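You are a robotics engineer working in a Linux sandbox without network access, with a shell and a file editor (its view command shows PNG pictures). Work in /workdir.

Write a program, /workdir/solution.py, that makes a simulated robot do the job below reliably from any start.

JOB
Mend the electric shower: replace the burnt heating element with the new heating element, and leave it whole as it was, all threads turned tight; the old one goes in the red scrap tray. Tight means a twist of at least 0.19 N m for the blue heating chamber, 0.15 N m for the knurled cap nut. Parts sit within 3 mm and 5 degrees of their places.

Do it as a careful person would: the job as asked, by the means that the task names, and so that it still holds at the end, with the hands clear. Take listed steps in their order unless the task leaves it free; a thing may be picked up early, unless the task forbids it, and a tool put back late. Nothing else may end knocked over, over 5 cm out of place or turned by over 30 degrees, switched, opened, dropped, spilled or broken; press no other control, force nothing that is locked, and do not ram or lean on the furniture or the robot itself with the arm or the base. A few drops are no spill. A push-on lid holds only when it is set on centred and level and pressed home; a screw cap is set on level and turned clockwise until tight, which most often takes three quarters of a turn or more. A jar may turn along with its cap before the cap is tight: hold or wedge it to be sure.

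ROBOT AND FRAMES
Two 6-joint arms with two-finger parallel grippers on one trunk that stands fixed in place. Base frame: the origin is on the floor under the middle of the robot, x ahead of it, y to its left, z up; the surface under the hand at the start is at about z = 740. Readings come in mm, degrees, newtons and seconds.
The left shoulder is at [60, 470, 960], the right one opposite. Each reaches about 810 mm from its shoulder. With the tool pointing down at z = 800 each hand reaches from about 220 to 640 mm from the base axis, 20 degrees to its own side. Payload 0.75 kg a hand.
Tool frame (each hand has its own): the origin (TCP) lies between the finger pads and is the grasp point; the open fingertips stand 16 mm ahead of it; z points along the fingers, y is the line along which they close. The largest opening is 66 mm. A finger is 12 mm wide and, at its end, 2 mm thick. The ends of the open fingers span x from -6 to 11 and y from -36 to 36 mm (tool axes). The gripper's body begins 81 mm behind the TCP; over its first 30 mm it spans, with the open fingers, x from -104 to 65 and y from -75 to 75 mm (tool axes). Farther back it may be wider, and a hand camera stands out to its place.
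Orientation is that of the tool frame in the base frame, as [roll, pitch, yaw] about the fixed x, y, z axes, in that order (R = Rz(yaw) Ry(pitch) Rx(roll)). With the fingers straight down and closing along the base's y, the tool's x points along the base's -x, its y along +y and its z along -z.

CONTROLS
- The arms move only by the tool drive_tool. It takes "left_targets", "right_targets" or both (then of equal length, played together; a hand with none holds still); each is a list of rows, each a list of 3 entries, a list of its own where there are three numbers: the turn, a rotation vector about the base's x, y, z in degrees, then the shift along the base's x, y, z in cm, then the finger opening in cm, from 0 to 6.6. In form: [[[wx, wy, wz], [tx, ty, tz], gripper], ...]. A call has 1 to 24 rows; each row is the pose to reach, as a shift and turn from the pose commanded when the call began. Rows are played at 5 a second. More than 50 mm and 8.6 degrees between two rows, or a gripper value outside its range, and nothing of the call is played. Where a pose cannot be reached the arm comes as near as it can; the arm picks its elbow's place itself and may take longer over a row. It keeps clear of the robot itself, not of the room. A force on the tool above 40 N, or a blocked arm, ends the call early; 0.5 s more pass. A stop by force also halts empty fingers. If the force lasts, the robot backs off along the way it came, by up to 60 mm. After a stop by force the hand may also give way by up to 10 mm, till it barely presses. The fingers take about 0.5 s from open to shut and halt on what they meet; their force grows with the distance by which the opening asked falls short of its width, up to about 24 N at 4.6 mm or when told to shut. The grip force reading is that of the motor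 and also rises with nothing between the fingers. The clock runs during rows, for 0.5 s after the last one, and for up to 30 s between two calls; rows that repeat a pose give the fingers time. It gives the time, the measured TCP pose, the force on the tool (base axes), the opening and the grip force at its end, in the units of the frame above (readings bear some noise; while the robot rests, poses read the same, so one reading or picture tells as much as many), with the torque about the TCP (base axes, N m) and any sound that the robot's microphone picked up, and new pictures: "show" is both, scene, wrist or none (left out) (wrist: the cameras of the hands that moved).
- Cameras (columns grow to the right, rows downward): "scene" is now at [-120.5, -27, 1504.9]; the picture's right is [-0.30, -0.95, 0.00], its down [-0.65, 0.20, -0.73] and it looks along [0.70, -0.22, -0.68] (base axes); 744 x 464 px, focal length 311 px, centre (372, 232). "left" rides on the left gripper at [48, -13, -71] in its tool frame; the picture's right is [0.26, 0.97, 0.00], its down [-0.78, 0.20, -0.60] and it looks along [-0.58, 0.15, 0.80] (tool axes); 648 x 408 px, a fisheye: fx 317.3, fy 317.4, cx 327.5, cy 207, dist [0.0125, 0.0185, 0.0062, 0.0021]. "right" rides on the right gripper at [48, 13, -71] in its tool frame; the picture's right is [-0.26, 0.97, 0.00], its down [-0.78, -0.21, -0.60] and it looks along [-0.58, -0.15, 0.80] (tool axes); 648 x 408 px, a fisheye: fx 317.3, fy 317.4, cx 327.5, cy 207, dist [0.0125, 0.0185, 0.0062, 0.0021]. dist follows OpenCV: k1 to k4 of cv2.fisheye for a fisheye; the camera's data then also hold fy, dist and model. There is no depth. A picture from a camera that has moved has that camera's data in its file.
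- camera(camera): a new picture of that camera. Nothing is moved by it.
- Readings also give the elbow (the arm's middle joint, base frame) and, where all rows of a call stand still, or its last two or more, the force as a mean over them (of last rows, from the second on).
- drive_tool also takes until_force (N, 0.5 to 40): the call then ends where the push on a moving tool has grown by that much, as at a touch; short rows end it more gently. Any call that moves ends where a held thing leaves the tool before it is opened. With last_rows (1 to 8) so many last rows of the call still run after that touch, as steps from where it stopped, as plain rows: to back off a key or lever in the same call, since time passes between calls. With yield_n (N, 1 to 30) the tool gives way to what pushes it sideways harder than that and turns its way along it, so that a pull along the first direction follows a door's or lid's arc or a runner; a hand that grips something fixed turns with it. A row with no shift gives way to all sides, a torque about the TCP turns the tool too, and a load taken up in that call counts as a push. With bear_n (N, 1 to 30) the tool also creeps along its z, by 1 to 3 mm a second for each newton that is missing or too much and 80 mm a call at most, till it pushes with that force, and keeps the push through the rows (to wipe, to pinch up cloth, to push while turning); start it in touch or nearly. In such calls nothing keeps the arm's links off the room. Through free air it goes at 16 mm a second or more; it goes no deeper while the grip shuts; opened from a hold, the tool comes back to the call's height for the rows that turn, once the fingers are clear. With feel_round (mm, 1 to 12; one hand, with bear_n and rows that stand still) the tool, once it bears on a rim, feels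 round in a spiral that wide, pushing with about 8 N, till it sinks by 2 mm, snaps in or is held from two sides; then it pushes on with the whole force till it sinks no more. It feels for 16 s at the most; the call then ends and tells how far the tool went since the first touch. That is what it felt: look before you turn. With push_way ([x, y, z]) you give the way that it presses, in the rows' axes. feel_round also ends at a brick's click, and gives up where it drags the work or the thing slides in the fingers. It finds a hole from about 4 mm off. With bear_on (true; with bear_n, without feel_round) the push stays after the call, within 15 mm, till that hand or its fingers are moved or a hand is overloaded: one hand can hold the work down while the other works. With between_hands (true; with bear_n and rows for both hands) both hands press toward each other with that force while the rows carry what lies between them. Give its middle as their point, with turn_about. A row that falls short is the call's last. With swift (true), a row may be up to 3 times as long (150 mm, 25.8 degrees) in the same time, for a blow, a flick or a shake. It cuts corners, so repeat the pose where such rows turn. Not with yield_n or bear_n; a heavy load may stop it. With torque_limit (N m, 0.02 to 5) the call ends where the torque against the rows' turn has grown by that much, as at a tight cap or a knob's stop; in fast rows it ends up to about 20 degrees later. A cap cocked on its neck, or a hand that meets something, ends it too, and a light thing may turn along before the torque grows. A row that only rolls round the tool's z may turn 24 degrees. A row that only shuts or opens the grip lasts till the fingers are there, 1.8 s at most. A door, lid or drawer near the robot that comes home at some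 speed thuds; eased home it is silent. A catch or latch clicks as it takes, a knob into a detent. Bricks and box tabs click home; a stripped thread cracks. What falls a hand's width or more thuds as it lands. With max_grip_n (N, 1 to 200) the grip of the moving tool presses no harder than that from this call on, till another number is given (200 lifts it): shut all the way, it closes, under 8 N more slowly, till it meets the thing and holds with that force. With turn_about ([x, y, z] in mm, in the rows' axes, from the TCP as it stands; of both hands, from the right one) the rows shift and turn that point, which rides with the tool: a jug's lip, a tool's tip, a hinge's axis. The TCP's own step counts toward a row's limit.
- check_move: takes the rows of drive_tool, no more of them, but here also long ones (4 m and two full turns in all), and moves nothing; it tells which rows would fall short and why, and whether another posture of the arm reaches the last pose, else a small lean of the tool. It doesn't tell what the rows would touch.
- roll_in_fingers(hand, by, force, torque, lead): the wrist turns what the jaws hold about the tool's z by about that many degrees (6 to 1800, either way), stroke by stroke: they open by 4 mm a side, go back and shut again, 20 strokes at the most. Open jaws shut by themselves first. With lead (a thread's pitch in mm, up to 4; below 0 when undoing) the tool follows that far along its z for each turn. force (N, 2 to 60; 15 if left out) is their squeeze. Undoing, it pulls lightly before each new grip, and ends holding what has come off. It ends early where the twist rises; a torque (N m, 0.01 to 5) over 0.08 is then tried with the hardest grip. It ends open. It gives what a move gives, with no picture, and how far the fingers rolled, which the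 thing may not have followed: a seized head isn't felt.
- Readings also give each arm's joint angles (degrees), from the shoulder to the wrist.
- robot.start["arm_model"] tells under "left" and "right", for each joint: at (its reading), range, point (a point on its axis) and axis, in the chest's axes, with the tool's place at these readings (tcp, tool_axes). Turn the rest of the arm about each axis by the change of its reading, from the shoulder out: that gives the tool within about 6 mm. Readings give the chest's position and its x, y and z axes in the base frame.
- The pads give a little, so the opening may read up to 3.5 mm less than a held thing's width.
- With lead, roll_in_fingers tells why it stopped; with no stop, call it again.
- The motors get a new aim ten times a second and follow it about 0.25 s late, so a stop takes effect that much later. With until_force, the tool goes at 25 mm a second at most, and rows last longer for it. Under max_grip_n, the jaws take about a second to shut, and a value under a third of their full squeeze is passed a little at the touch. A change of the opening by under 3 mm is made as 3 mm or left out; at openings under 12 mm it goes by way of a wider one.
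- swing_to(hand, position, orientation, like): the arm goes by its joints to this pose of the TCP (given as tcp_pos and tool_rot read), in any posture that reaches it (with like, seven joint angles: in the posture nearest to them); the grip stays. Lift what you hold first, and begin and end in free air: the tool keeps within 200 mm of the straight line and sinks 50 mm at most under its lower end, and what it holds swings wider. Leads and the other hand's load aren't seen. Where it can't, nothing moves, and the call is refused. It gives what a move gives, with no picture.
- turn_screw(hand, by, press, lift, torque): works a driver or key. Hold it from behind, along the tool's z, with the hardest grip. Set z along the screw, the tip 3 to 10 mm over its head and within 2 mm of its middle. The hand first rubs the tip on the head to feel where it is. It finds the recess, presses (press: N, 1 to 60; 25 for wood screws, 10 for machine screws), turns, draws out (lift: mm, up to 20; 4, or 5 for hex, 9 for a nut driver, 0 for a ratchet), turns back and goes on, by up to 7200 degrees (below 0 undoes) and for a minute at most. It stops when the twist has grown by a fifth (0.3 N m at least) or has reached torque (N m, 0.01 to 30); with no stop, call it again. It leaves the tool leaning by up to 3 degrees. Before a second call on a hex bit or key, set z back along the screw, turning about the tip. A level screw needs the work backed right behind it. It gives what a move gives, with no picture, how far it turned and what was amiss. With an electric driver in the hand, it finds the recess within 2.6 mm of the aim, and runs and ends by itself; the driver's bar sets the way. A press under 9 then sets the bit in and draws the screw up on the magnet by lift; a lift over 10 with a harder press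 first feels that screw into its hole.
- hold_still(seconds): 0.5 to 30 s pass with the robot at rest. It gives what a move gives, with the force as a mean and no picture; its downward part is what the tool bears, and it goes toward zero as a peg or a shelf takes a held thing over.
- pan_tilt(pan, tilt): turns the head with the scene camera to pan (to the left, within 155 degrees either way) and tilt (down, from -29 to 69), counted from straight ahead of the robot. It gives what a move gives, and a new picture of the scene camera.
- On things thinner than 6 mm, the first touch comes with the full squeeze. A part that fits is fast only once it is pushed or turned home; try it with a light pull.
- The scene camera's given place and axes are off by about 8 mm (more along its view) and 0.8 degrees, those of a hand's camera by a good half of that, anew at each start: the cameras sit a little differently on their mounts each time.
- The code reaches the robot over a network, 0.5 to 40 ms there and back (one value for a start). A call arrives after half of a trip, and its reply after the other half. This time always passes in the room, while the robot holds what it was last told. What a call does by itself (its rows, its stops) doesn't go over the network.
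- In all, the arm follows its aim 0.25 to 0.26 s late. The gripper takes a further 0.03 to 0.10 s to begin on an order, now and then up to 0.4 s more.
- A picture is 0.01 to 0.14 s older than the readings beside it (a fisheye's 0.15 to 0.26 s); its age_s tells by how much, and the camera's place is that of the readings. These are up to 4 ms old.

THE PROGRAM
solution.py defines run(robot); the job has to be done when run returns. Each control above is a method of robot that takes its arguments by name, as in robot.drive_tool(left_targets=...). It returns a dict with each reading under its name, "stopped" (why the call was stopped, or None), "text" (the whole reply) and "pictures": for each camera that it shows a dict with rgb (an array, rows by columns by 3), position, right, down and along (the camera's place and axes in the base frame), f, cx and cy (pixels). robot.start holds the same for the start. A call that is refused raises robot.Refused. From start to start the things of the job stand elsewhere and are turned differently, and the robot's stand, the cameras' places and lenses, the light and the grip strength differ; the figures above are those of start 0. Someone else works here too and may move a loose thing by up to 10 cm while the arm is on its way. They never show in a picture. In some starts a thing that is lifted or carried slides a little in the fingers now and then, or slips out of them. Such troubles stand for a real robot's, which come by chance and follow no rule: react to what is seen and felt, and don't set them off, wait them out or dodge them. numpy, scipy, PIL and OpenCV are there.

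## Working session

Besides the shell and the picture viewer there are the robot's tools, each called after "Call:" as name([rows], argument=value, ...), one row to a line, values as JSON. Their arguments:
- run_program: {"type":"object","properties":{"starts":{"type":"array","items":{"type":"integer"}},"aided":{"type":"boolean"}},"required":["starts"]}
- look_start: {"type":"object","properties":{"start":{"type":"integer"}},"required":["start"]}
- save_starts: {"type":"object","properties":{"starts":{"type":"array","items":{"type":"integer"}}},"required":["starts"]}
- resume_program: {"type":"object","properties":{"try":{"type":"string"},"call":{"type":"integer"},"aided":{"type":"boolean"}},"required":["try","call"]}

Start 0 reads:
t: 0.0
left_tcp_pos: [336.8, 105.6, 1039.3]
left_tool_rot: [179.2, -0.6, 179.8]
left_force: [0.7, 0.1, 0.3]
left_ft_torque: [-0.01, 0.02, 0.01]
left_grip_width: 65.9
left_finger_force: 0.1
left_joint angles: [52.8, 20.7, 0.0, 65.5, 0.0, 94.8, 52.5]
left_elbow: [157.9, 340.9, 1219.1]
right_tcp_pos: [398.2, -232.8, 1017.6]
right_tool_rot: [-179.7, -0.6, -179.8]
right_force: [-0.1, -0.1, -0.3]
right_ft_torque: [0.01, -0.01, -0.02]
right_grip_width: 65.9
right_finger_force: 0.0
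right_joint angles: [35.0, 11.2, 0.0, 83.7, 0.1, 85.9, 34.8]
right_elbow: [155.1, -402.9, 1242.9]
chest position: [-0.1, -0.1, 960.0]
chest axes: [[1.0, 0.0, 0.0], [0.0, 1.0, 0.0], [0.0, 0.0, 1.0]]
head pan, tilt: [-17.3, 43.0]
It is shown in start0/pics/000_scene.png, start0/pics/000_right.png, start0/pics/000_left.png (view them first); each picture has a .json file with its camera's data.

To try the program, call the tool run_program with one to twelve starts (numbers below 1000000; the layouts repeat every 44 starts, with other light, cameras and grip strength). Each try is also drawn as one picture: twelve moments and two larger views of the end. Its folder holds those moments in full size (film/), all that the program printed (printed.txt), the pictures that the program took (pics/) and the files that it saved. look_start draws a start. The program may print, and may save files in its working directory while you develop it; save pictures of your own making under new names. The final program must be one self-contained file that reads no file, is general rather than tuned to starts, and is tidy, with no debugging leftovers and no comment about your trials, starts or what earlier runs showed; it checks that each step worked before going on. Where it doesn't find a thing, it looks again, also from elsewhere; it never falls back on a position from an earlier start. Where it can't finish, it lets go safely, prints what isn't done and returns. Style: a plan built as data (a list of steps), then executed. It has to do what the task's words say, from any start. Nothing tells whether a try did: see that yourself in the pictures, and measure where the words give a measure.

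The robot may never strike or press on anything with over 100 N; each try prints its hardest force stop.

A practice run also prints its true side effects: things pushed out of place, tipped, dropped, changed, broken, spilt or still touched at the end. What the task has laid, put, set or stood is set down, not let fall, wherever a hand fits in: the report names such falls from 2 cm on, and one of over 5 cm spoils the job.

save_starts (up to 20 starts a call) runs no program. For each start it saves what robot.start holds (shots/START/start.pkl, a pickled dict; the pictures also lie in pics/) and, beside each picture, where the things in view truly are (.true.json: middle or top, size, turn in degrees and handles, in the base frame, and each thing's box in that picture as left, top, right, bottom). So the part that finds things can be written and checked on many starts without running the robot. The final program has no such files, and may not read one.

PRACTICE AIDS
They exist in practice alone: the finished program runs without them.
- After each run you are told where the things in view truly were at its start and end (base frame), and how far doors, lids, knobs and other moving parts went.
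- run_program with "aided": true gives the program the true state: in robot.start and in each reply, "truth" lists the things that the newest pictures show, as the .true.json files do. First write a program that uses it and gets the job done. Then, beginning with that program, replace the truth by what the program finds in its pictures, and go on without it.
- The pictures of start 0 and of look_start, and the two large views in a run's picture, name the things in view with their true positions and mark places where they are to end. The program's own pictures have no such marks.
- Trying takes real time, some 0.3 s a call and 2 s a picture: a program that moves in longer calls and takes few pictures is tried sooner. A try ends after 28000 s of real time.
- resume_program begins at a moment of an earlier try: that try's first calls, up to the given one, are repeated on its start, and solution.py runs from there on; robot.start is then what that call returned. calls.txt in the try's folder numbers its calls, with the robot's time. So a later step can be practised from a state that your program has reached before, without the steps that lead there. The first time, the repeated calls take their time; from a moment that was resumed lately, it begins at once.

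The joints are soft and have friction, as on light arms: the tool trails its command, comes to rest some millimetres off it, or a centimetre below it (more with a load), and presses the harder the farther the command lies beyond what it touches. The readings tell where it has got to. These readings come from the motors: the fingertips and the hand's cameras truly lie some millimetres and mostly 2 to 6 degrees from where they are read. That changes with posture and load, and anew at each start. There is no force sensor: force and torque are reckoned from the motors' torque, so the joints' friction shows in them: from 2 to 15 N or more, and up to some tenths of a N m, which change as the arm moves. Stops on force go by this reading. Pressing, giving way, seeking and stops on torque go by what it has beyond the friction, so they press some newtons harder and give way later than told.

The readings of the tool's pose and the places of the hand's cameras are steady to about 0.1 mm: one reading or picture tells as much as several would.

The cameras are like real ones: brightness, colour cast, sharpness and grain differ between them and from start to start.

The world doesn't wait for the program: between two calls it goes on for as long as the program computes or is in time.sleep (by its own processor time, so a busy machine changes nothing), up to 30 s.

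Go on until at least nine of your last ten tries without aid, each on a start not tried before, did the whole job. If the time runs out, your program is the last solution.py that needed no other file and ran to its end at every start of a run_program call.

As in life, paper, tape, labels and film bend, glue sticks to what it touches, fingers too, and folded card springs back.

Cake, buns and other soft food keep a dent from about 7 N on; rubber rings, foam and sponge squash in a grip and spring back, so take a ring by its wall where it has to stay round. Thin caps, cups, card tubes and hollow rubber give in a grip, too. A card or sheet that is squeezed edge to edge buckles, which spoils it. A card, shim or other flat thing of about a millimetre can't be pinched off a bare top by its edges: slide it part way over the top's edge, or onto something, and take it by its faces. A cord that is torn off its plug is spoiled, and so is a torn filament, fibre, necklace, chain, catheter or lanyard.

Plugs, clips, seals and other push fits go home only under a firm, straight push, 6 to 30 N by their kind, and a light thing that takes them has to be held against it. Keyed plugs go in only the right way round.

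```bash
cd /workdir; ls -laR . | head -50; cat start0/pics/*.json; nproc; free -g; python3 -V; pip list 2>/dev/null
```

```text
.:
total 16
drwxr-xr-x  4 agent agent 4096 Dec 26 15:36 .
drwxr-xr-x 22 root  root  4096 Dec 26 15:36 ..
drwxr-xr-x  2 agent agent 4096 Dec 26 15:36 pics
drwxr-xr-x  3 agent agent 4096 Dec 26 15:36 start0

./pics:
total 8
drwxr-xr-x 2 agent agent 4096 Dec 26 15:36 .
drwxr-xr-x 4 agent agent 4096 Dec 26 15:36 ..

./start0:
total 12
drwxr-xr-x 3 agent agent 4096 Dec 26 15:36 .
drwxr-xr-x 4 agent agent 4096 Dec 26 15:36 ..
drwxr-xr-x 2 agent agent 4096 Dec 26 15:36 pics

./start0/pics:
total 1420
drwxr-xr-x 2 agent agent   4096 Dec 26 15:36 .
drwxr-xr-x 3 agent agent   4096 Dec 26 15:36 ..
-rw-r--r-- 1 agent agent    267 Jan  1  1970 000_left.json
-rw-r--r-- 1 agent agent 353751 Jan  1  1970 000_left.png
-rw-r--r-- 1 agent agent    273 Jan  1  1970 000_right.json
-rw-r--r-- 1 agent agent 421198 Jan  1  1970 000_right.png
-rw-r--r-- 1 agent agent    197 Jan  1  1970 000_scene.json
-rw-r--r-- 1 agent agent 653563 Jan  1  1970 000_scene.png
{"position": [290.0, 92.2, 1110.4], "right": [-0.2525, 0.9675, 0.0172], "down": [0.7838, 0.194, 0.59], "along": [0.5674, 0.1625, -0.8073], "f": 317.3, "cx": 327.5, "cy": 207.0, "fy": 317.4, "dist": [0.0125, 0.0185, 0.0062, 0.0021], "model": "fisheye", "age_s": 0.184}{"position": [350.6, -220.4, 1088.1], "right": [0.2524, 0.9675, -0.008], "down": [0.7834, -0.1996, 0.5886], "along": [0.5679, -0.1548, -0.8084], "f": 317.3, "cx": 327.5, "cy": 207.0, "fy": 317.4, "dist": [0.0125, 0.0185, 0.0062, 0.0021], "model": "fisheye", "age_s": 0.183}{"position": [-120.5, -27.0, 1504.9], "right": [-0.2976, -0.9547, 0.0], "down": [-0.6506, 0.2028, -0.7318], "along": [0.6987, -0.2178, -0.6815], "f": 311.4, "cx": 372.0, "cy": 232.0,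 "age_s": 0.04}2
               total        used        free      shared  buff/cache   available
Mem:               3           0           3           0           0           3
Swap:              0           0           0
Python 3.13.15
```

View /workdir/start0/pics/000_scene.png

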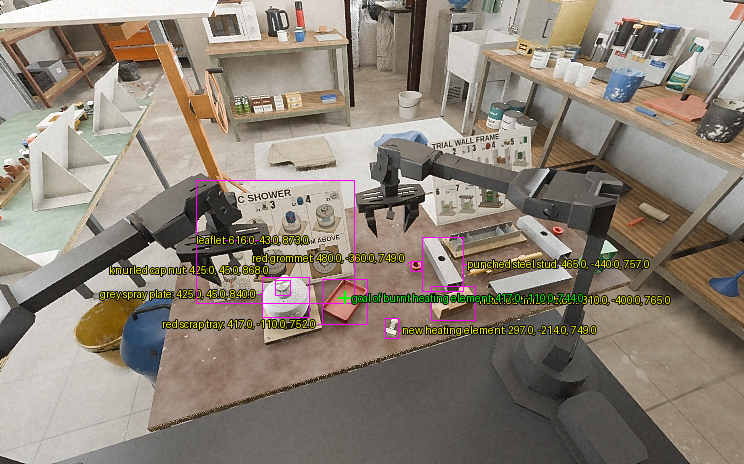

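View /workdir/start0/pics/000_right.png

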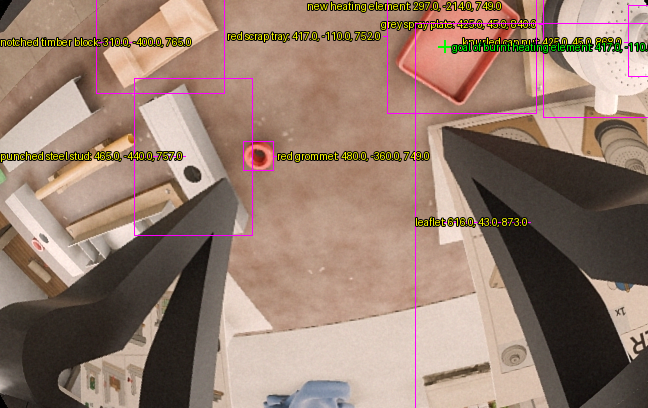

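View /workdir/start0/pics/000_left.png

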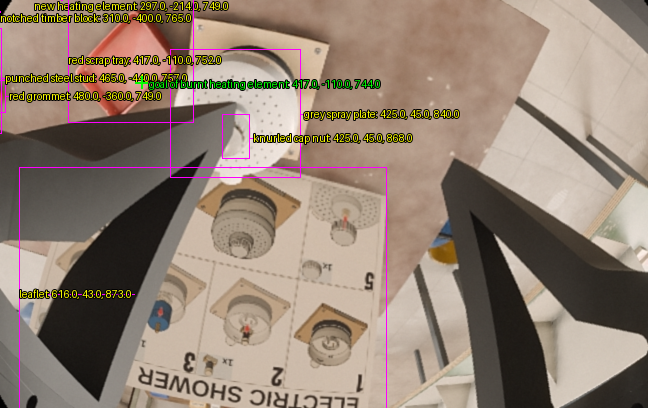

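Call:
save_starts(starts=[0,1,2,3,4,5,6,7,8,9,10,11,12,13,14,15,16,17,18,19])

```text
shots/0: start.pkl, pics/000_scene.true.json, pics/000_right.true.json, pics/000_left.true.json
shots/1: start.pkl, pics/000_scene.true.json, pics/000_right.true.json, pics/000_left.true.json
shots/2: start.pkl, pics/000_scene.true.json, pics/000_right.true.json, pics/000_left.true.json
shots/3: start.pkl, pics/000_scene.true.json, pics/000_right.true.json, pics/000_left.true.json
shots/4: start.pkl, pics/000_scene.true.json, pics/000_right.true.json, pics/000_left.true.json
shots/5: start.pkl, pics/000_scene.true.json, pics/000_right.true.json, pics/000_left.true.json
shots/6: start.pkl, pics/000_scene.true.json, pics/000_right.true.json, pics/000_left.true.json
shots/7: start.pkl, pics/000_scene.true.json, pics/000_right.true.json, pics/000_left.true.json
shots/8: start.pkl, pics/000_scene.true.json, pics/000_right.true.json, pics/000_left.true.json
shots/9: start.pkl, pics/000_scene.true.json, pics/000_right.true.json, pics/000_left.true.json
shots/10: start.pkl, pics/000_scene.true.json, pics/000_right.true.json, pics/000_left.true.json
shots/11: start.pkl, pics/000_scene.true.json, pics/000_right.true.json, pics/000_left.true.json
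shots/12: start.pkl, pics/000_scene.true.json, pics/000_right.true.json, pics/000_left.true.json
shots/13: start.pkl, pics/000_scene.true.json, pics/000_right.true.json, pics/000_left.true.json
shots/14: start.pkl, pics/000_scene.true.json, pics/000_right.true.json, pics/000_left.true.json
shots/15: start.pkl, pics/000_scene.true.json, pics/000_right.true.json, pics/000_left.true.json
shots/16: start.pkl, pics/000_scene.true.json, pics/000_right.true.json, pics/000_left.true.json
shots/17: start.pkl, pics/000_scene.true.json, pics/000_right.true.json, pics/000_left.true.json
shots/18: start.pkl, pics/000_scene.true.json, pics/000_right.true.json, pics/000_left.true.json
shots/19: start.pkl, pics/000_scene.true.json, pics/000_right.true.json, pics/000_left.true.json
```

Call:
look_start(start=1)

```text
t: 0.0
left_tcp_pos: [309.2, 171.8, 1066.9]
left_tool_rot: [179.3, -0.5, 179.9]
left_force: [0.8, 0.1, -0.1]
left_ft_torque: [0.03, -0.01, 0.02]
left_grip_width: 65.9
left_finger_force: 0.0
left_joint angles: [50.1, 6.3, 0.0, 80.8, 0.0, 93.8, 49.9]
left_elbow: [119.0, 399.1, 1252.1]
right_tcp_pos: [277.0, -79.1, 1054.5]
right_tool_rot: [-179.4, -0.5, -179.7]
right_force: [0.3, 0.8, 1.0]
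right_ft_torque: [0.02, 0.0, 0.01]
right_grip_width: 65.9
right_finger_force: 0.0
right_joint angles: [60.9, 18.4, 0.0, 66.1, 0.1, 96.3, 60.6]
right_elbow: [134.2, -337.9, 1226.1]
chest position: [-0.1, -0.1, 960.0]
chest axes: [[1.0, -0.0002, 0.0], [0.0002, 1.0, 0.0], [0.0, 0.0, 1.0]]
head pan, tilt: [-10.6, 51.7]
pictures: runs/002_start1/pics/000_scene.png, runs/002_start1/pics/000_right.png, runs/002_start1/pics/000_left.png
```

View /workdir/runs/002_start1/pics/000_scene.png

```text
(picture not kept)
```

Call:
save_starts(starts=[20,21,22,23,24,25,26,27,28,29,30,31,32,33,34,35,36,37,38,39])

```text
shots/20: start.pkl, pics/000_scene.true.json, pics/000_right.true.json, pics/000_left.true.json
shots/21: start.pkl, pics/000_scene.true.json, pics/000_right.true.json, pics/000_left.true.json
shots/22: start.pkl, pics/000_scene.true.json, pics/000_right.true.json, pics/000_left.true.json
shots/23: start.pkl, pics/000_scene.true.json, pics/000_right.true.json, pics/000_left.true.json
shots/24: start.pkl, pics/000_scene.true.json, pics/000_right.true.json, pics/000_left.true.json
shots/25: start.pkl, pics/000_scene.true.json, pics/000_right.true.json, pics/000_left.true.json
shots/26: start.pkl, pics/000_scene.true.json, pics/000_right.true.json, pics/000_left.true.json
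shots/27: start.pkl, pics/000_scene.true.json, pics/000_right.true.json, pics/000_left.true.json
shots/28: start.pkl, pics/000_scene.true.json, pics/000_right.true.json, pics/000_left.true.json
shots/29: start.pkl, pics/000_scene.true.json, pics/000_right.true.json, pics/000_left.true.json
shots/30: start.pkl, pics/000_scene.true.json, pics/000_right.true.json, pics/000_left.true.json
shots/31: start.pkl, pics/000_scene.true.json, pics/000_right.true.json, pics/000_left.true.json
shots/32: start.pkl, pics/000_scene.true.json, pics/000_right.true.json, pics/000_left.true.json
shots/33: start.pkl, pics/000_scene.true.json, pics/000_right.true.json, pics/000_left.true.json
shots/34: start.pkl, pics/000_scene.true.json, pics/000_right.true.json, pics/000_left.true.json
shots/35: start.pkl, pics/000_scene.true.json, pics/000_right.true.json, pics/000_left.true.json
shots/36: start.pkl, pics/000_scene.true.json, pics/000_right.true.json, pics/000_left.true.json
shots/37: start.pkl, pics/000_scene.true.json, pics/000_right.true.json, pics/000_left.true.json
shots/38: start.pkl, pics/000_scene.true.json, pics/000_right.true.json, pics/000_left.true.json
shots/39: start.pkl, pics/000_scene.true.json, pics/000_right.true.json, pics/000_left.true.json
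```

Call:
save_starts(starts=[40,41,42,43])

```text
shots/40: start.pkl, pics/000_scene.true.json, pics/000_right.true.json, pics/000_left.true.json
shots/41: start.pkl, pics/000_scene.true.json, pics/000_right.true.json, pics/000_left.true.json
shots/42: start.pkl, pics/000_scene.true.json, pics/000_right.true.json, pics/000_left.true.json
shots/43: start.pkl, pics/000_scene.true.json, pics/000_right.true.json, pics/000_left.true.json
```

```bash
cd /workdir; cat > tab.py <<'E'
import json,pickle,glob
for s in range(44):
    T={}
    for c in ('scene','left','right'):
        for t in json.load(open(f'shots/{s}/pics/000_{c}.true.json'))['things']: T[t['name']]=t
    d=pickle.load(open(f'shots/{s}/start.pkl','rb'))
    def f(n):
        t=T.get(n)
        return '-' if t is None else f"{[int(x) for x in t['centre']]} y{t['yaw']:.0f} t{t['tilt']}"
    print(s,'|',f('grey spray plate'),'|',f('knurled cap nut'),'|',f('new heating element'),'|',f('red scrap tray'),'|',f('leaflet'),'|',d['head pan, tilt'],round(d['pictures']['scene']['f']), [k for k in T if k not in('grey spray plate','knurled cap nut','new heating element','red scrap tray','leaflet','scrap','red grommet','notched timber block','punched steel stud')])
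E
python3 tab.py
```

```text
0 | [425, 45, 840] y-90 t0 | [425, 45, 868] y-90 t0 | [297, -214, 749] y53 t89 | [417, -110, 752] y44 t0 | [616, 43, 873] y-93 t0 | [-17.3, 43.0] 311 []
1 | [425, 45, 840] y-90 t0 | [425, 45, 868] y-90 t0 | [270, 22, 749] y-171 t89 | [354, -153, 752] y-36 t0 | - | [-10.6, 51.7] 303 []
2 | [475, 195, 840] y-90 t0 | [475, 195, 868] y-90 t0 | [409, 80, 749] y-47 t89 | [391, -78, 752] y-67 t0 | - | [-0.4, 59.0] 376 []
3 | [475, 95, 840] y-90 t0 | [475, 95, 868] y-90 t0 | [379, -27, 749] y-177 t89 | [482, -68, 752] y-105 t0 | - | [21.3, 61.0] 302 []
4 | [425, 145, 840] y-90 t0 | [425, 145, 868] y-90 t0 | [314, 136, 749] y166 t89 | [356, -16, 752] y148 t0 | - | [-12.0, 46.3] 384 []
5 | [425, 45, 840] y-90 t0 | [425, 45, 868] y-90 t0 | [314, 60, 749] y-102 t89 | [371, -178, 752] y-37 t0 | [604, -72, 873] y-88 t0 | [-15.7, 48.3] 302 []
6 | [269, 262, 840] y-45 t0 | [269, 262, 868] y-45 t0 | [275, 45, 749] y-46 t89 | [402, 97, 752] y-3 t0 | [476, 413, 873] y-53 t0 | [39.0, 53.6] 320 ['head track']
7 | [425, 95, 840] y-90 t0 | [425, 95, 868] y-90 t0 | [399, -5, 749] y-67 t89 | [318, -164, 752] y-75 t0 | - | [-18.9, 64.2] 332 []
8 | [475, 95, 840] y-90 t0 | [475, 95, 868] y-90 t0 | [391, -10, 749] y-145 t89 | [471, -122, 752] y164 t0 | - | [-0.7, 42.7] 379 []
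9 | [425, 45, 840] y-90 t0 | [425, 45, 868] y-90 t0 | [559, -58, 749] y16 t89 | [368, -206, 752] y-64 t0 | [713, -39, 873] y-86 t0 | [7.8, 50.1] 323 []
10 | [425, 45, 840] y-90 t0 | [425, 45, 868] y-90 t0 | [281, -100, 749] y-26 t89 | [491, -95, 752] y-88 t0 | - | [3.5, 45.9] 282 []
11 | [425, 45, 840] y-90 t0 | [425, 45, 868] y-90 t0 | [278, -11, 749] y101 t89 | [362, -141, 752] y-18 t0 | [667, 67, 873] y-75 t0 | [10.6, 57.2] 301 []
12 | [475, 95, 840] y-90 t0 | [475, 95, 868] y-90 t0 | [316, -132, 749] y-36 t89 | [453, -104, 752] y27 t0 | - | [-19.7, 45.7] 290 []
13 | [375, -5, 840] y-90 t0 | [375, -5, 868] y-90 t0 | [262, 45, 749] y-21 t89 | [316, -173, 752] y-156 t0 | [604, -2, 873] y-82 t0 | [-0.2, 61.0] 332 []
14 | [475, 95, 840] y-90 t0 | [475, 95, 868] y-90 t0 | [481, -40, 749] y-152 t89 | [395, -210, 752] y102 t0 | - | [-14.8, 53.4] 281 []
15 | [425, 145, 840] y-90 t0 | [425, 145, 868] y-90 t0 | [336, 0, 749] y-16 t89 | [445, -148, 752] y-91 t0 | [660, 193, 873] y-108 t0 | [3.1, 46.3] 354 []
16 | [425, 45, 840] y-90 t0 | [425, 45, 868] y-90 t0 | [317, 1, 749] y-168 t89 | [386, -120, 752] y93 t0 | [613, 116, 873] y-93 t0 | [16.6, 45.4] 355 []
17 | [375, -5, 840] y-90 t0 | [375, -5, 868] y-90 t0 | [294, -129, 749] y-66 t89 | [353, -262, 752] y-1 t0 | [620, 30, 873] y-81 t0 | [2.4, 61.0] 309 []
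18 | [475, 145, 840] y-90 t0 | [475, 145, 868] y-90 t0 | [375, -28, 749] y-51 t89 | [547, -136, 752] y-81 t0 | [749, 204, 873] y-88 t0 | [9.4, 41.2] 303 []
19 | [425, 45, 840] y-90 t0 | [425, 45, 868] y-90 t0 | [407, -268, 749] y46 t89 | [417, -132, 752] y93 t0 | [642, 133, 873] y-97 t0 | [-4.5, 40.8] 355 []
20 | [425, 45, 840] y-90 t0 | [425, 45, 868] y-90 t0 | [267, -108, 749] y150 t89 | [372, -145, 752] y24 t0 | [676, 116, 873] y-93 t0 | [13.0, 53.6] 360 []
21 | [475, 95, 840] y-90 t0 | [475, 95, 868] y-90 t0 | [377, -194, 749] y12 t89 | [473, -81, 752] y-52 t0 | - | [3.8, 47.5] 318 []
22 | [425, 95, 840] y-90 t0 | [425, 95, 868] y-90 t0 | [386, -59, 749] y34 t89 | [366, -202, 752] y-173 t0 | [636, 185, 873] y-94 t0 | [-14.9, 59.9] 371 []
23 | [475, 95, 840] y-90 t0 | [475, 95, 868] y-90 t0 | [352, -72, 749] y114 t89 | [493, -62, 752] y-105 t0 | [708, 43, 873] y-83 t0 | [-1.3, 47.4] 314 []
24 | [475, 95, 840] y-90 t0 | [475, 95, 868] y-90 t0 | [370, -4, 749] y95 t89 | [479, -101, 752] y117 t0 | [725, 64, 873] y-102 t0 | [-3.5, 50.0] 351 []
25 | [425, 145, 840] y-90 t0 | [425, 145, 868] y-90 t0 | [436, 13, 749] y174 t89 | [369, -136, 752] y-61 t0 | [617, 165, 873] y-95 t0 | [-17.9, 60.8] 324 []
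26 | [425, 45, 840] y-90 t0 | [425, 45, 868] y-90 t0 | [291, -74, 749] y-52 t89 | [433, -125, 752] y5 t0 | [644, 131, 873] y-103 t0 | [-0.1, 64.2] 316 []
27 | [425, 45, 840] y-90 t0 | [425, 45, 868] y-90 t0 | [300, 85, 749] y-164 t89 | [365, -137, 752] y-148 t0 | - | [-11.4, 57.4] 283 []
28 | [525, 145, 840] y-90 t0 | [525, 145, 868] y-90 t0 | [370, -97, 749] y77 t89 | [484, -56, 752] y136 t0 | [703, 182, 873] y-90 t0 | [24.3, 43.8] 359 []
29 | [525, 195, 840] y-90 t0 | [525, 195, 868] y-90 t0 | [390, 141, 749] y158 t89 | [533, 14, 752] y105 t0 | - | [27.9, 60.2] 310 []
30 | [425, 45, 840] y-90 t0 | [425, 45, 868] y-90 t0 | [335, -60, 749] y91 t89 | [417, -160, 752] y-91 t0 | [647, -78, 873] y-85 t0 | [12.6, 60.1] 315 []
31 | [525, 145, 840] y-90 t0 | [525, 145, 868] y-90 t0 | [383, 59, 749] y-2 t89 | [507, -42, 752] y31 t0 | - | [24.3, 59.3] 318 []
32 | [425, 45, 840] y-90 t0 | [425, 45, 868] y-90 t0 | [298, -69, 749] y-152 t89 | [372, -193, 752] y-146 t0 | [616, -44, 873] y-95 t0 | [-2.5, 63.0] 319 []
33 | [425, 95, 840] y-90 t0 | [425, 95, 868] y-90 t0 | [385, -10, 749] y48 t89 | [404, -145, 752] y34 t0 | [615, -37, 873] y-91 t0 | [7.8, 57.2] 360 []
34 | [475, 95, 840] y-90 t0 | [475, 95, 868] y-90 t0 | [525, -98, 749] y-84 t89 | [387, -87, 752] y162 t0 | [678, 37, 873] y-87 t0 | [19.0, 47.8] 298 []
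35 | [525, 145, 840] y-90 t0 | [525, 145, 868] y-90 t0 | [403, 85, 749] y-84 t89 | [515, -38, 752] y23 t0 | - | [16.6, 45.1] 303 []
36 | [525, 145, 840] y-90 t0 | [525, 145, 868] y-90 t0 | [392, 99, 749] y-44 t89 | [469, -20, 752] y100 t0 | - | [22.4, 55.1] 378 []
37 | [425, 45, 840] y-90 t0 | [425, 45, 868] y-90 t0 | [296, 35, 749] y-48 t89 | [390, -108, 752] y-76 t0 | [678, 102, 873] y-102 t0 | [17.8, 47.6] 362 []
38 | [475, 195, 840] y-90 t0 | [475, 195, 868] y-90 t0 | [436, 67, 749] y-161 t89 | [401, -35, 752] y-103 t0 | [672, 174, 873] y-96 t0 | [0.9, 43.1] 317 []
39 | [375, -5, 840] y-90 t0 | [375, -5, 868] y-90 t0 | [324, 147, 749] y-102 t89 | [397, -192, 752] y131 t0 | [622, -99, 873] y-82 t0 | [9.9, 45.1] 368 []
40 | [425, 95, 840] y-90 t0 | [425, 95, 868] y-90 t0 | [403, -72, 749] y71 t89 | [297, 50, 752] y-2 t0 | [661, 15, 873] y-99 t0 | [13.7, 53.1] 282 []
41 | [425, 145, 840] y-90 t0 | [425, 145, 868] y-90 t0 | [361, 52, 749] y94 t89 | [344, -93, 752] y-25 t0 | [631, 47, 873] y-97 t0 | [17.6, 54.5] 357 []
42 | [475, 145, 840] y-90 t0 | [475, 145, 868] y-90 t0 | [400, 49, 749] y113 t89 | [522, -89, 752] y-109 t0 | - | [26.1, 62.2] 302 []
43 | [475, 95, 840] y-90 t0 | [475, 95, 868] y-90 t0 | [437, -32, 749] y48 t89 | [455, -164, 752] y-49 t0 | [702, 189, 873] y-88 t0 | [-20.5, 39.1] 297 []
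```

```bash
cd /workdir; cat > mont.py <<'E'
import pickle,cv2,numpy as np,sys
def load(s): return pickle.load(open(f'shots/{s}/start.pkl','rb'))
if __name__=='__main__':
    cam=sys.argv[1]; ss=[int(x) for x in sys.argv[2:]]
    ims=[]
    for s in ss:
        im=load(s)['pictures'][cam]['rgb'][:,:,::-1].copy()
        cv2.putText(im,str(s),(5,25),0,0.9,(0,255,255),2); ims.append(im)
    while len(ims)%2: ims.append(ims[0]*0)
    cv2.imwrite('m.png',np.vstack([np.hstack(ims[i:i+2]) for i in range(0,len(ims),2)]))
E
python3 mont.py scene 2 6 9 20 28 39
```

```text
(no output)
```

View /workdir/m.png

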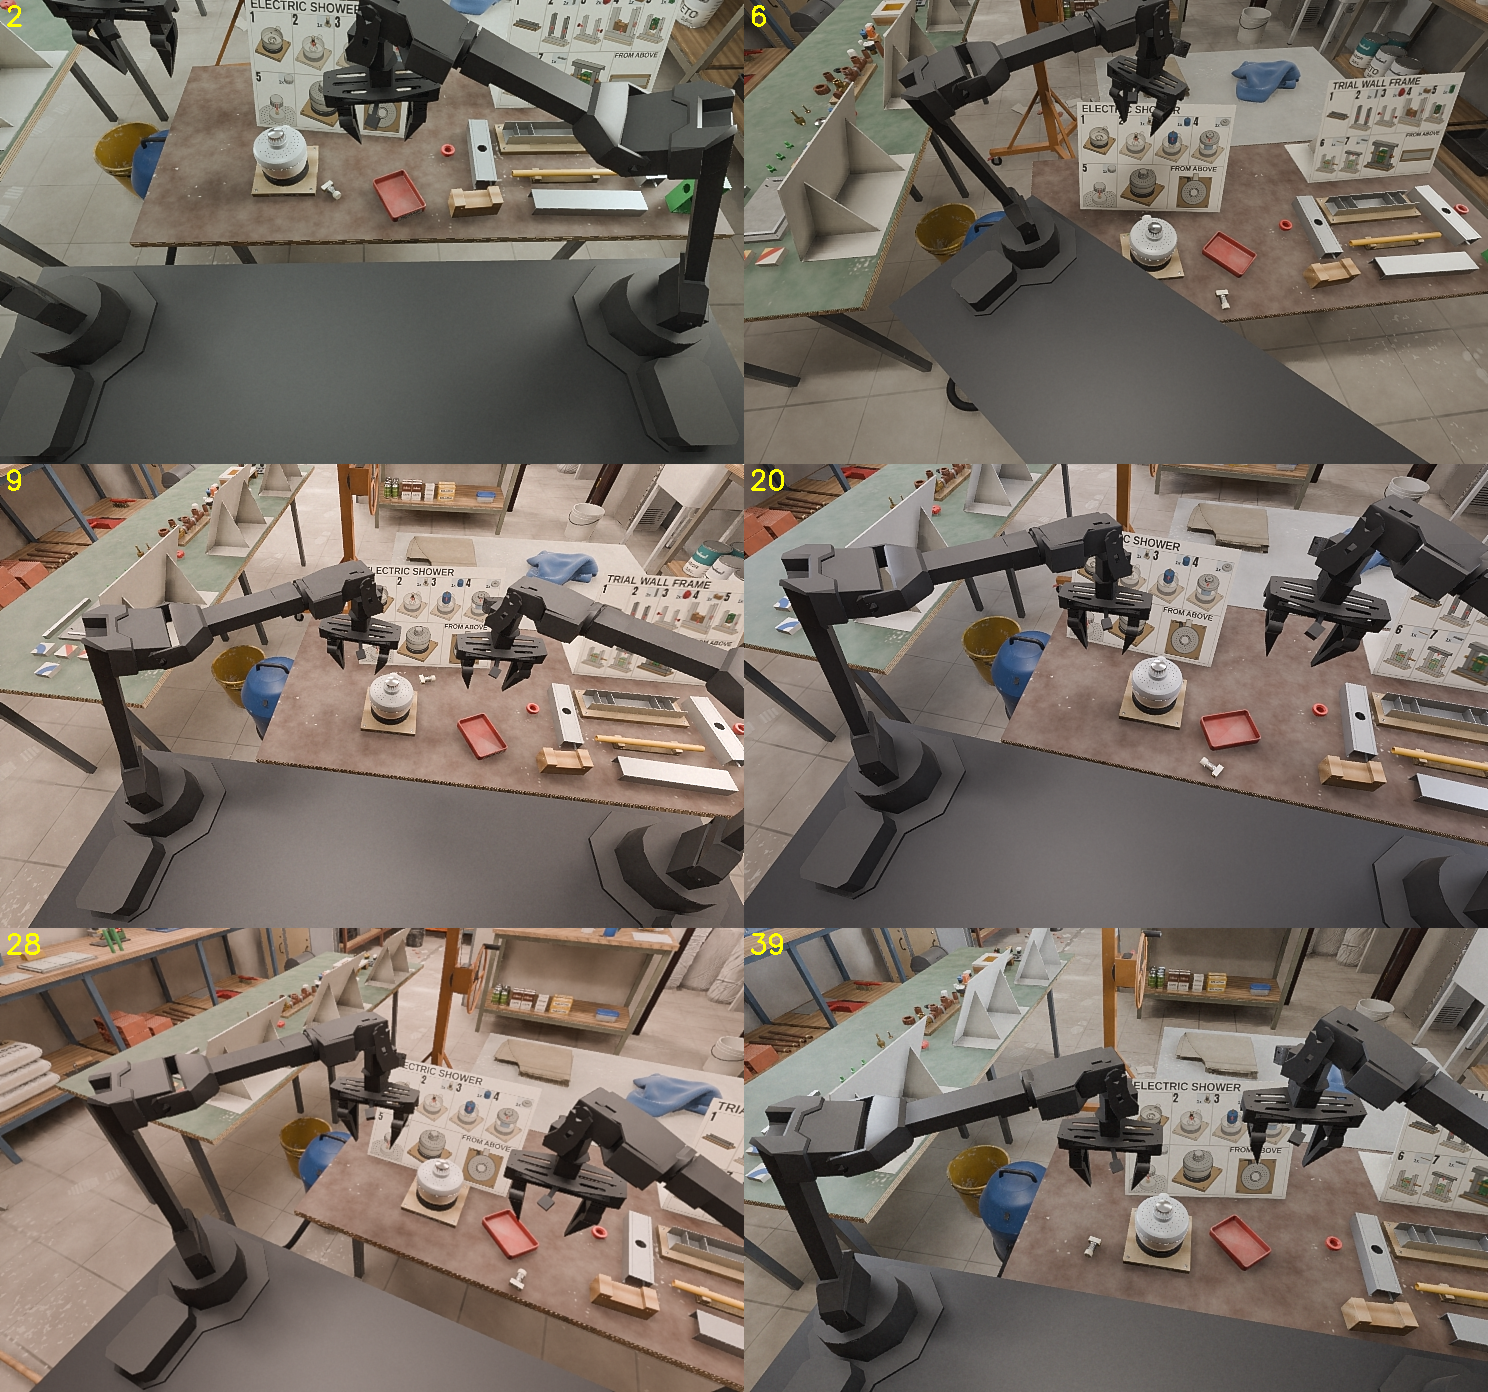

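```bash
cd /workdir; cat > lib0.py <<'E'
import numpy as np, cv2, pickle, time
from scipy.spatial.transform import Rotation as Rot
np.set_printoptions(precision=2,suppress=True,linewidth=200)
def rpy(a): return Rot.from_euler('xyz',a,degrees=True).as_matrix()
def rv(v): return Rot.from_rotvec(np.array(v,float),degrees=True).as_matrix()
def vr(R): return Rot.from_matrix(R).as_rotvec(degrees=True)
DOWN=np.diag([-1.,1,-1])
def down(yaw): return rv([0,0,yaw])@DOWN
class Rb:
    def __init__(s,robot):
        s.r=robot; s.last=robot.start; s.n=0
        s.g={h:s.last[h+'_grip_width'] for h in('left','right')}
    def pose(s,h): return np.array(s.last[h+'_tcp_pos']),rpy(s.last[h+'_tool_rot'])
    def call(s,name,**k):
        r=getattr(s.r,name)(**k)
        if 'left_tcp_pos' in r or 'right_tcp_pos' in r: s.last={**s.last,**r}
        return r
    def st(s,h,tag=''):
        l=s.last
        print(tag,'t',l['t'],h,l[h+'_tcp_pos'],l[h+'_tool_rot'],'F',l[h+'_force'],'T',l[h+'_ft_torque'],'g',l[h+'_grip_width'],l[h+'_finger_force'],'J',l[h+'_joint angles'],l['stopped'])
    def rel(s,h,d=(0,0,0),w=(0,0,0),g=None,step=40,astep=8,hold=0,**k):
        d=np.array(d,float);w=np.array(w,float)
        if g is not None: s.g[h]=g
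        n=int(max(1,np.ceil(np.linalg.norm(d)/step),np.ceil(np.linalg.norm(w)/astep)))
        m=int(np.ceil(n/(24-hold))); n=int(np.ceil(n/m))
        for j in range(m):
            rows=[[list(map(float,w/m*(i+1)/n)),list(map(float,d/m*(i+1)/n/10)),min(6.6,s.g[h]/10)] for i in range(n)]
            rows+=[rows[-1]]*hold
            r=s.call('drive_tool',**{h+'_targets':rows},**k)
            if r['stopped']: print('STOP',r['stopped']); break
        return r
    def goto(s,h,p,R,it=2,**k):
        for i in range(it):
            p0,R0=s.pose(h)
            r=s.rel(h,np.array(p)-p0,vr(R@R0.T),**k)
        return r
    def pic(s,c,name=None):
        r=s.r.camera(camera=c); P=r['pictures'][c]
        s.n+=1
        d=dict(P); d['state']={k:v for k,v in s.last.items() if k not in('pictures','arm_model','text')}; d['truth']=r.get('truth')
        pickle.dump(d,open(f'p{s.n:03d}_{name or c}.pkl','wb'))
        return P
E
cat > e1.py <<'E'
def run(robot):
    b=Rb(robot)
    print(robot.start.get('truth'))
    h='left'
    # leaflet
    for i,(p,pit) in enumerate([((470,130,1010),-30),((470,40,1010),-30),((470,-50,1010),-30),((470,130,940),-25),((470,30,940),-25)]):
        b.goto(h,p,rv([0,pit,0])@DOWN); b.st(h); b.pic(h,'leaf')
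    for i,(p,pit) in enumerate([((425,45,960),0),((425,45,920),0),((360,45,900),-30),((330,45,850),-40)]):
        r=b.goto(h,p,rv([0,pit,0])@DOWN); b.st(h); b.pic(h,'sh')
    print(r['text']); print(r.keys())
    r=b.call('pan_tilt',pan=5,tilt=50); print(r['text'])
E
cat lib0.py e1.py > solution.py
```

```text
(no output)
```

Call:
run_program(starts=[0], aided=true)

```text
start 0: the program ran to its end; ended at 19 s after 28 calls; force stops 0; side effects: none; picture: runs/005_start0/film.png
truly, at the start (base frame, mm): grey spray plate middle [425.0, 45.0, 840.0], turned -90.0 degrees; new heating element middle [297.0, -214.0, 749.0], turned 53.0 degrees; knurled cap nut middle [425.0, 45.0, 868.0], turned -90.0 degrees; scrap top [417.0, -110.0, 744.0], turned 44.0 degrees; red scrap tray middle [417.0, -110.0, 752.0], turned 44.0 degrees; red grommet middle [480.0, -360.0, 749.0], turned -90.0 degrees; notched timber block middle [310.0, -400.0, 765.0], turned -86.0 degrees; punched steel stud middle [465.0, -440.0, 757.0], turned -3.0 degrees; leaflet middle [616.0, 43.0, 873.0], turned -93.0 degrees
truly, at the end (base frame, mm): grey spray plate middle [425.0, 45.0, 840.0], turned -90.0 degrees; new heating element middle [297.0, -214.0, 749.0], turned 53.0 degrees; knurled cap nut middle [425.0, 45.0, 868.0], turned -90.0 degrees; scrap top [417.0, -110.0, 744.0], turned 44.0 degrees; red scrap tray middle [417.0, -110.0, 752.0], turned 44.0 degrees; leaflet middle [616.0, 43.0, 873.0], turned -93.0 degrees; red grommet middle [480.0, -360.0, 749.0], turned -90.0 degrees; notched timber block middle [310.0, -400.0, 765.0], turned -86.0 degrees; punched steel stud middle [465.0, -440.0, 757.0], turned -3.0 degrees
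2, -179.6] F [0.5, -1.2, 0.6] T [0.04, 0.0, 0.02] g 65.9 0.0 J [49.2, 48.4, 0.0, 33.3, 0.3, 98.4, 49.6] None
 t 13.5 left [425.1, 45.7, 918.5] [-179.9, -0.2, -180.0] F [3.6, -3.2, -0.2] T [0.0, 0.06, 0.0] g 65.9 0.1 J [49.2, 46.9, 0.0, 43.7, 0.2, 89.5, 49.2] None
 t 15.6 left [360.5, 45.1, 901.3] [-179.8, 30.7, 179.7] F [1.9, -4.1, -0.7] T [0.03, 0.01, 0.03] g 65.9 0.1 J [64.9, 28.2, 0.0, 86.0, -33.5, 56.2, 81.2] None
 t 17.2 left [331.5, 47.7, 850.6] [179.8, 40.5, 179.9] F [-0.3, -1.2, 0.7] T [0.06, -0.01, 0.06] g 65.9 0.1 J [71.4, 31.5, 0.0, 95.9, -52.0, 51.3, 104.8] None
t: 17.2
left_tcp_pos: [331.5, 47.7, 850.6]
left_tool_rot: [179.8, 40.5, 179.9]
left_force: [-0.3, -1.2, 0.7]
left_ft_torque: [0.06, -0.01, 0.06]
left_grip_width: 65.9
left_finger_force: 0.1
left_joint angles: [71.4, 31.5, 0.0, 95.9, -52.0, 51.3, 104.8]
left_elbow: [125.9, 272.9, 1185.1]
right_tcp_pos: [398.3, -232.7, 1017.7]
right_tool_rot: [-179.8, -0.7, -179.8]
right_force: [-0.2, -0.1, 0.9]
right_ft_torque: [0.03, -0.03, 0.0]
right_grip_width: 65.9
right_finger_force: 0.1
right_joint angles: [35.0, 11.2, 0.0, 83.6, 0.2, 85.9, 34.7]
right_elbow: [156.1, -403.0, 1242.9]
left joints allow a turn about the tool's z of: [280.0, -70.0]
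chest position: [-0.1, -0.1, 960.0]
chest axes: [[1.0, 0.0, 0.0], [0.0, 1.0, 0.0], [0.0, 0.0, 1.0]]
head pan, tilt: [-17.3, 43.0]
dict_keys(['stopped', 'text', 't', 'left_tcp_pos', 'left_tool_rot', 'left_force', 'left_ft_torque', 'left_grip_width', 'left_finger_force', 'left_joint angles', 'left_elbow', 'right_tcp_pos', 'right_tool_rot', 'right_force', 'right_ft_torque', 'right_grip_width', 'right_finger_force', 'right_joint angles', 'right_elbow', "left joints allow a turn about the tool's z of", 'chest position', 'chest axes', 'head pan, tilt', 'truth', 'pictures'])
t: 18.5
left_tcp_pos: [330.7, 48.4, 849.3]
left_tool_rot: [179.9, 40.2, 180.0]
left_force: [-0.3, 0.4, 0.8]
left_ft_torque: [-0.01, 0.0, 0.02]
left_grip_width: 65.9
left_finger_force: 0.0
left_joint angles: [71.4, 31.5, 0.0, 96.1, -51.8, 51.2, 104.9]
left_elbow: [125.9, 272.9, 1185.1]
right_tcp_pos: [398.4, -232.8, 1017.7]
right_tool_rot: [-179.7, -0.6, -179.8]
right_force: [-0.7, -0.5, 0.0]
right_ft_torque: [0.04, 0.03, 0.0]
right_grip_width: 65.9
right_finger_force: 0.1
right_joint angles: [35.0, 11.2, 0.0, 83.6, 0.2, 85.9, 34.7]
right_elbow: [156.1, -403.0, 1242.9]
chest position: [-0.1, -0.1, 960.0]
chest axes: [[1.0, 0.0, 0.0], [0.0, 1.0, 0.0], [0.0, 0.0, 1.0]]
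head pan, tilt: [4.9, 50.1]
```

```bash
cd /workdir; ls runs/005_start0 runs/005_start0/*/; cat runs/005_start0/calls.txt | head -8; head -c 2500 runs/005_start0/printed.txt; cat > vw.py <<'E'
import pickle,cv2,numpy as np,sys,glob,os
def sheet(files,out='m.png',cols=2,rot=True,sc=1.0):
    ims=[]
    for f in files:
        if f.endswith('.pkl'):
            d=pickle.load(open(f,'rb')); im=d['rgb'][:,:,::-1].copy()
        else: im=cv2.imread(f)
        if rot and im.shape[1]==648: im=im[::-1,::-1].copy()
        im=cv2.resize(im,(int(648*sc),int(408*sc)),interpolation=cv2.INTER_CUBIC if sc>=1 else cv2.INTER_AREA)
        cv2.putText(im,os.path.basename(f)[:-4],(5,18),0,0.55,(0,255,255),2); ims.append(im)
    while len(ims)%cols: ims.append(ims[0]*0)
    cv2.imwrite(out,np.vstack([np.hstack(ims[i:i+cols]) for i in range(0,len(ims),cols)]))
if __name__=='__main__':
    sheet(sys.argv[3:],cols=int(sys.argv[1]),sc=float(sys.argv[2]))
E
python3 vw.py 2 1.4 runs/005_start0/p00[1-5]*.pkl
```

```text
runs/005_start0:
calls.txt
film
film.png
p001_leaf.pkl
p002_leaf.pkl
p003_leaf.pkl
p004_leaf.pkl
p005_leaf.pkl
p006_sh.pkl
p007_sh.pkl
p008_sh.pkl
p009_sh.pkl
pics
printed.txt
solution.py

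runs/005_start0/film/:
00_0s.png
01_0s.png
02_6s.png
03_6s.png
04_11s.png
05_11s.png
06_17s.png
07_17s.png
08_19s.png
09_19s.png
10_19s.png
11_19s.png

runs/005_start0/pics/:
000_left.json
000_left.png
000_right.json
000_right.png
000_scene.json
000_scene.png
003_left.json
003_left.png
006_left.json
006_left.png
010_left.json
010_left.png
013_left.json
013_left.png
016_left.json
016_left.png
020_left.json
020_left.png
023_left.json
023_left.png
026_left.json
026_left.png
030_left.json
030_left.png
031_scene.json
031_scene.png
1 1.3 s drive_tool
2 2.0 s drive_tool
3 2.1 s camera
4 3.2 s drive_tool
5 3.9 s drive_tool
6 3.9 s camera
7 5.0 s drive_tool
8 5.7 s drive_tool
[{'name': 'grey spray plate', 'centre': [425.0, 45.0, 840.0], 'size': [120.0, 120.0, 37.0], 'yaw': -90.0, 'tilt': 0, 'foot_top_z': [821.0, 858.0]}, {'name': 'new heating element', 'centre': [297.0, -214.0, 749.0], 'size': [28.0, 18.0, 46.0], 'yaw': 53.0, 'tilt': 89, 'foot_top_z': [739.0, 758.0]}, {'name': 'knurled cap nut', 'centre': [425.0, 45.0, 868.0], 'size': [36.0, 36.0, 19.0], 'yaw': -90.0, 'tilt': 0, 'foot_top_z': [858.0, 877.0]}, {'name': 'scrap', 'top': [417.0, -110.0, 744.0], 'size': [79.0, 114.0], 'yaw': 44.0}, {'name': 'red scrap tray', 'centre': [417.0, -110.0, 752.0], 'size': [85.0, 120.0, 24.0], 'yaw': 44.0, 'tilt': 0, 'foot_top_z': [740.0, 764.0]}, {'name': 'red grommet', 'centre': [480.0, -360.0, 749.0], 'size': [34.0, 34.0, 18.0], 'yaw': -90.0, 'tilt': 0, 'foot_top_z': [740.0, 758.0]}, {'name': 'notched timber block', 'centre': [310.0, -400.0, 765.0], 'size': [108.0, 46.0, 50.0], 'yaw': -86.0, 'tilt': 0, 'foot_top_z': [740.0, 790.0]}, {'name': 'punched steel stud', 'centre': [465.0, -440.0, 757.0], 'size': [200.0, 48.0, 35.0], 'yaw': -3.0, 'tilt': 0, 'foot_top_z': [740.0, 775.0]}, {'name':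 'leaflet', 'centre': [616.0, 43.0, 873.0], 'size': [420.0, 193.0, 265.0], 'yaw': -93.0, 'tilt': 0, 'foot_top_z': [740.0, 1005.0]}]
 t 2.0 left [471.9, 131.6, 1008.9] [179.8, 30.6, 180.0] F [1.3, -0.2, 0.4] T [-0.03, 0.06, 0.0] g 65.9 0.1 J [47.6, 20.8, 0.0, 76.5, -25.0, 63.5, 55.1] None
 t 3.9 left [469.6, 38.4, 1011.3] [-180.0, 30.1, 179.9] F [-2.0, 3.5, -1.3] T [0.03, 0.01, 0.02] g 65.9 0.0 J [54.3, 38.1, 0.0, 47.1, -24.6, 77.3, 55.9] None
 t 5.7 left [469.5, -0.5, 1009.7] [-179.7, 30.0, -179.6] F [-1.4, 2.0, -0.4] T [-0.06, -0.03, 0.0] g 65.9 0.1 J [56.6, 54.8, 0.0, 16.0, -24.5, 91.4, 52.3] None
 t 8.0 left [469.3, 131.7, 936.0] [179.6, 24.4, -179.9] F [-0.7, 0.2, -0.3] T [-0.08, -0.02, -0.01] g 65.9 0.0 J [46.1, 25.8, 0.0, 80.9, -20.9, 58.0, 55.1] None
 t 9.8 left [470.3, 27.6, 945.3] [-179.5, 25.3, 179.9] F [-0.9, 1.5, 0.2] T [0.04, -0.04, -0.01] g 65.9 0.1 J [53.6, 42.9, 0.0, 49.7, -20.8, 72.5, 57.0] None
 t 12.1 left [425.6, 45.0, 958.6] [-179.9, -0.2, -179.6] F [0.5, -1.2, 0.6] T [0.04, 0.0, 0.02] g 65.9 0.0 J [49.2, 48.4, 0.0, 33.3, 0.3, 98.4, 49.6] None
 t 13.5 left [425.1, 45.7, 918.5] [-179.9, -0.2, -180.0] F [3.6, -3.2, -0.2] T [0.0, 0.06, 0.0] g 65.9 0.1 J [49.2, 46.9, 0.0, 43.7, 0.2, 89.5, 49.2] None
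 t 15.6 left [360.5, 45.1, 901.3] [-179.8, 30.7, 179.7] F [1.9, -4.1, -0.7] T [0.03, 0.01, 0.03] g 65.9 0.1 J [64.9, 28.2, 0.0, 86.0, -33.5,
```

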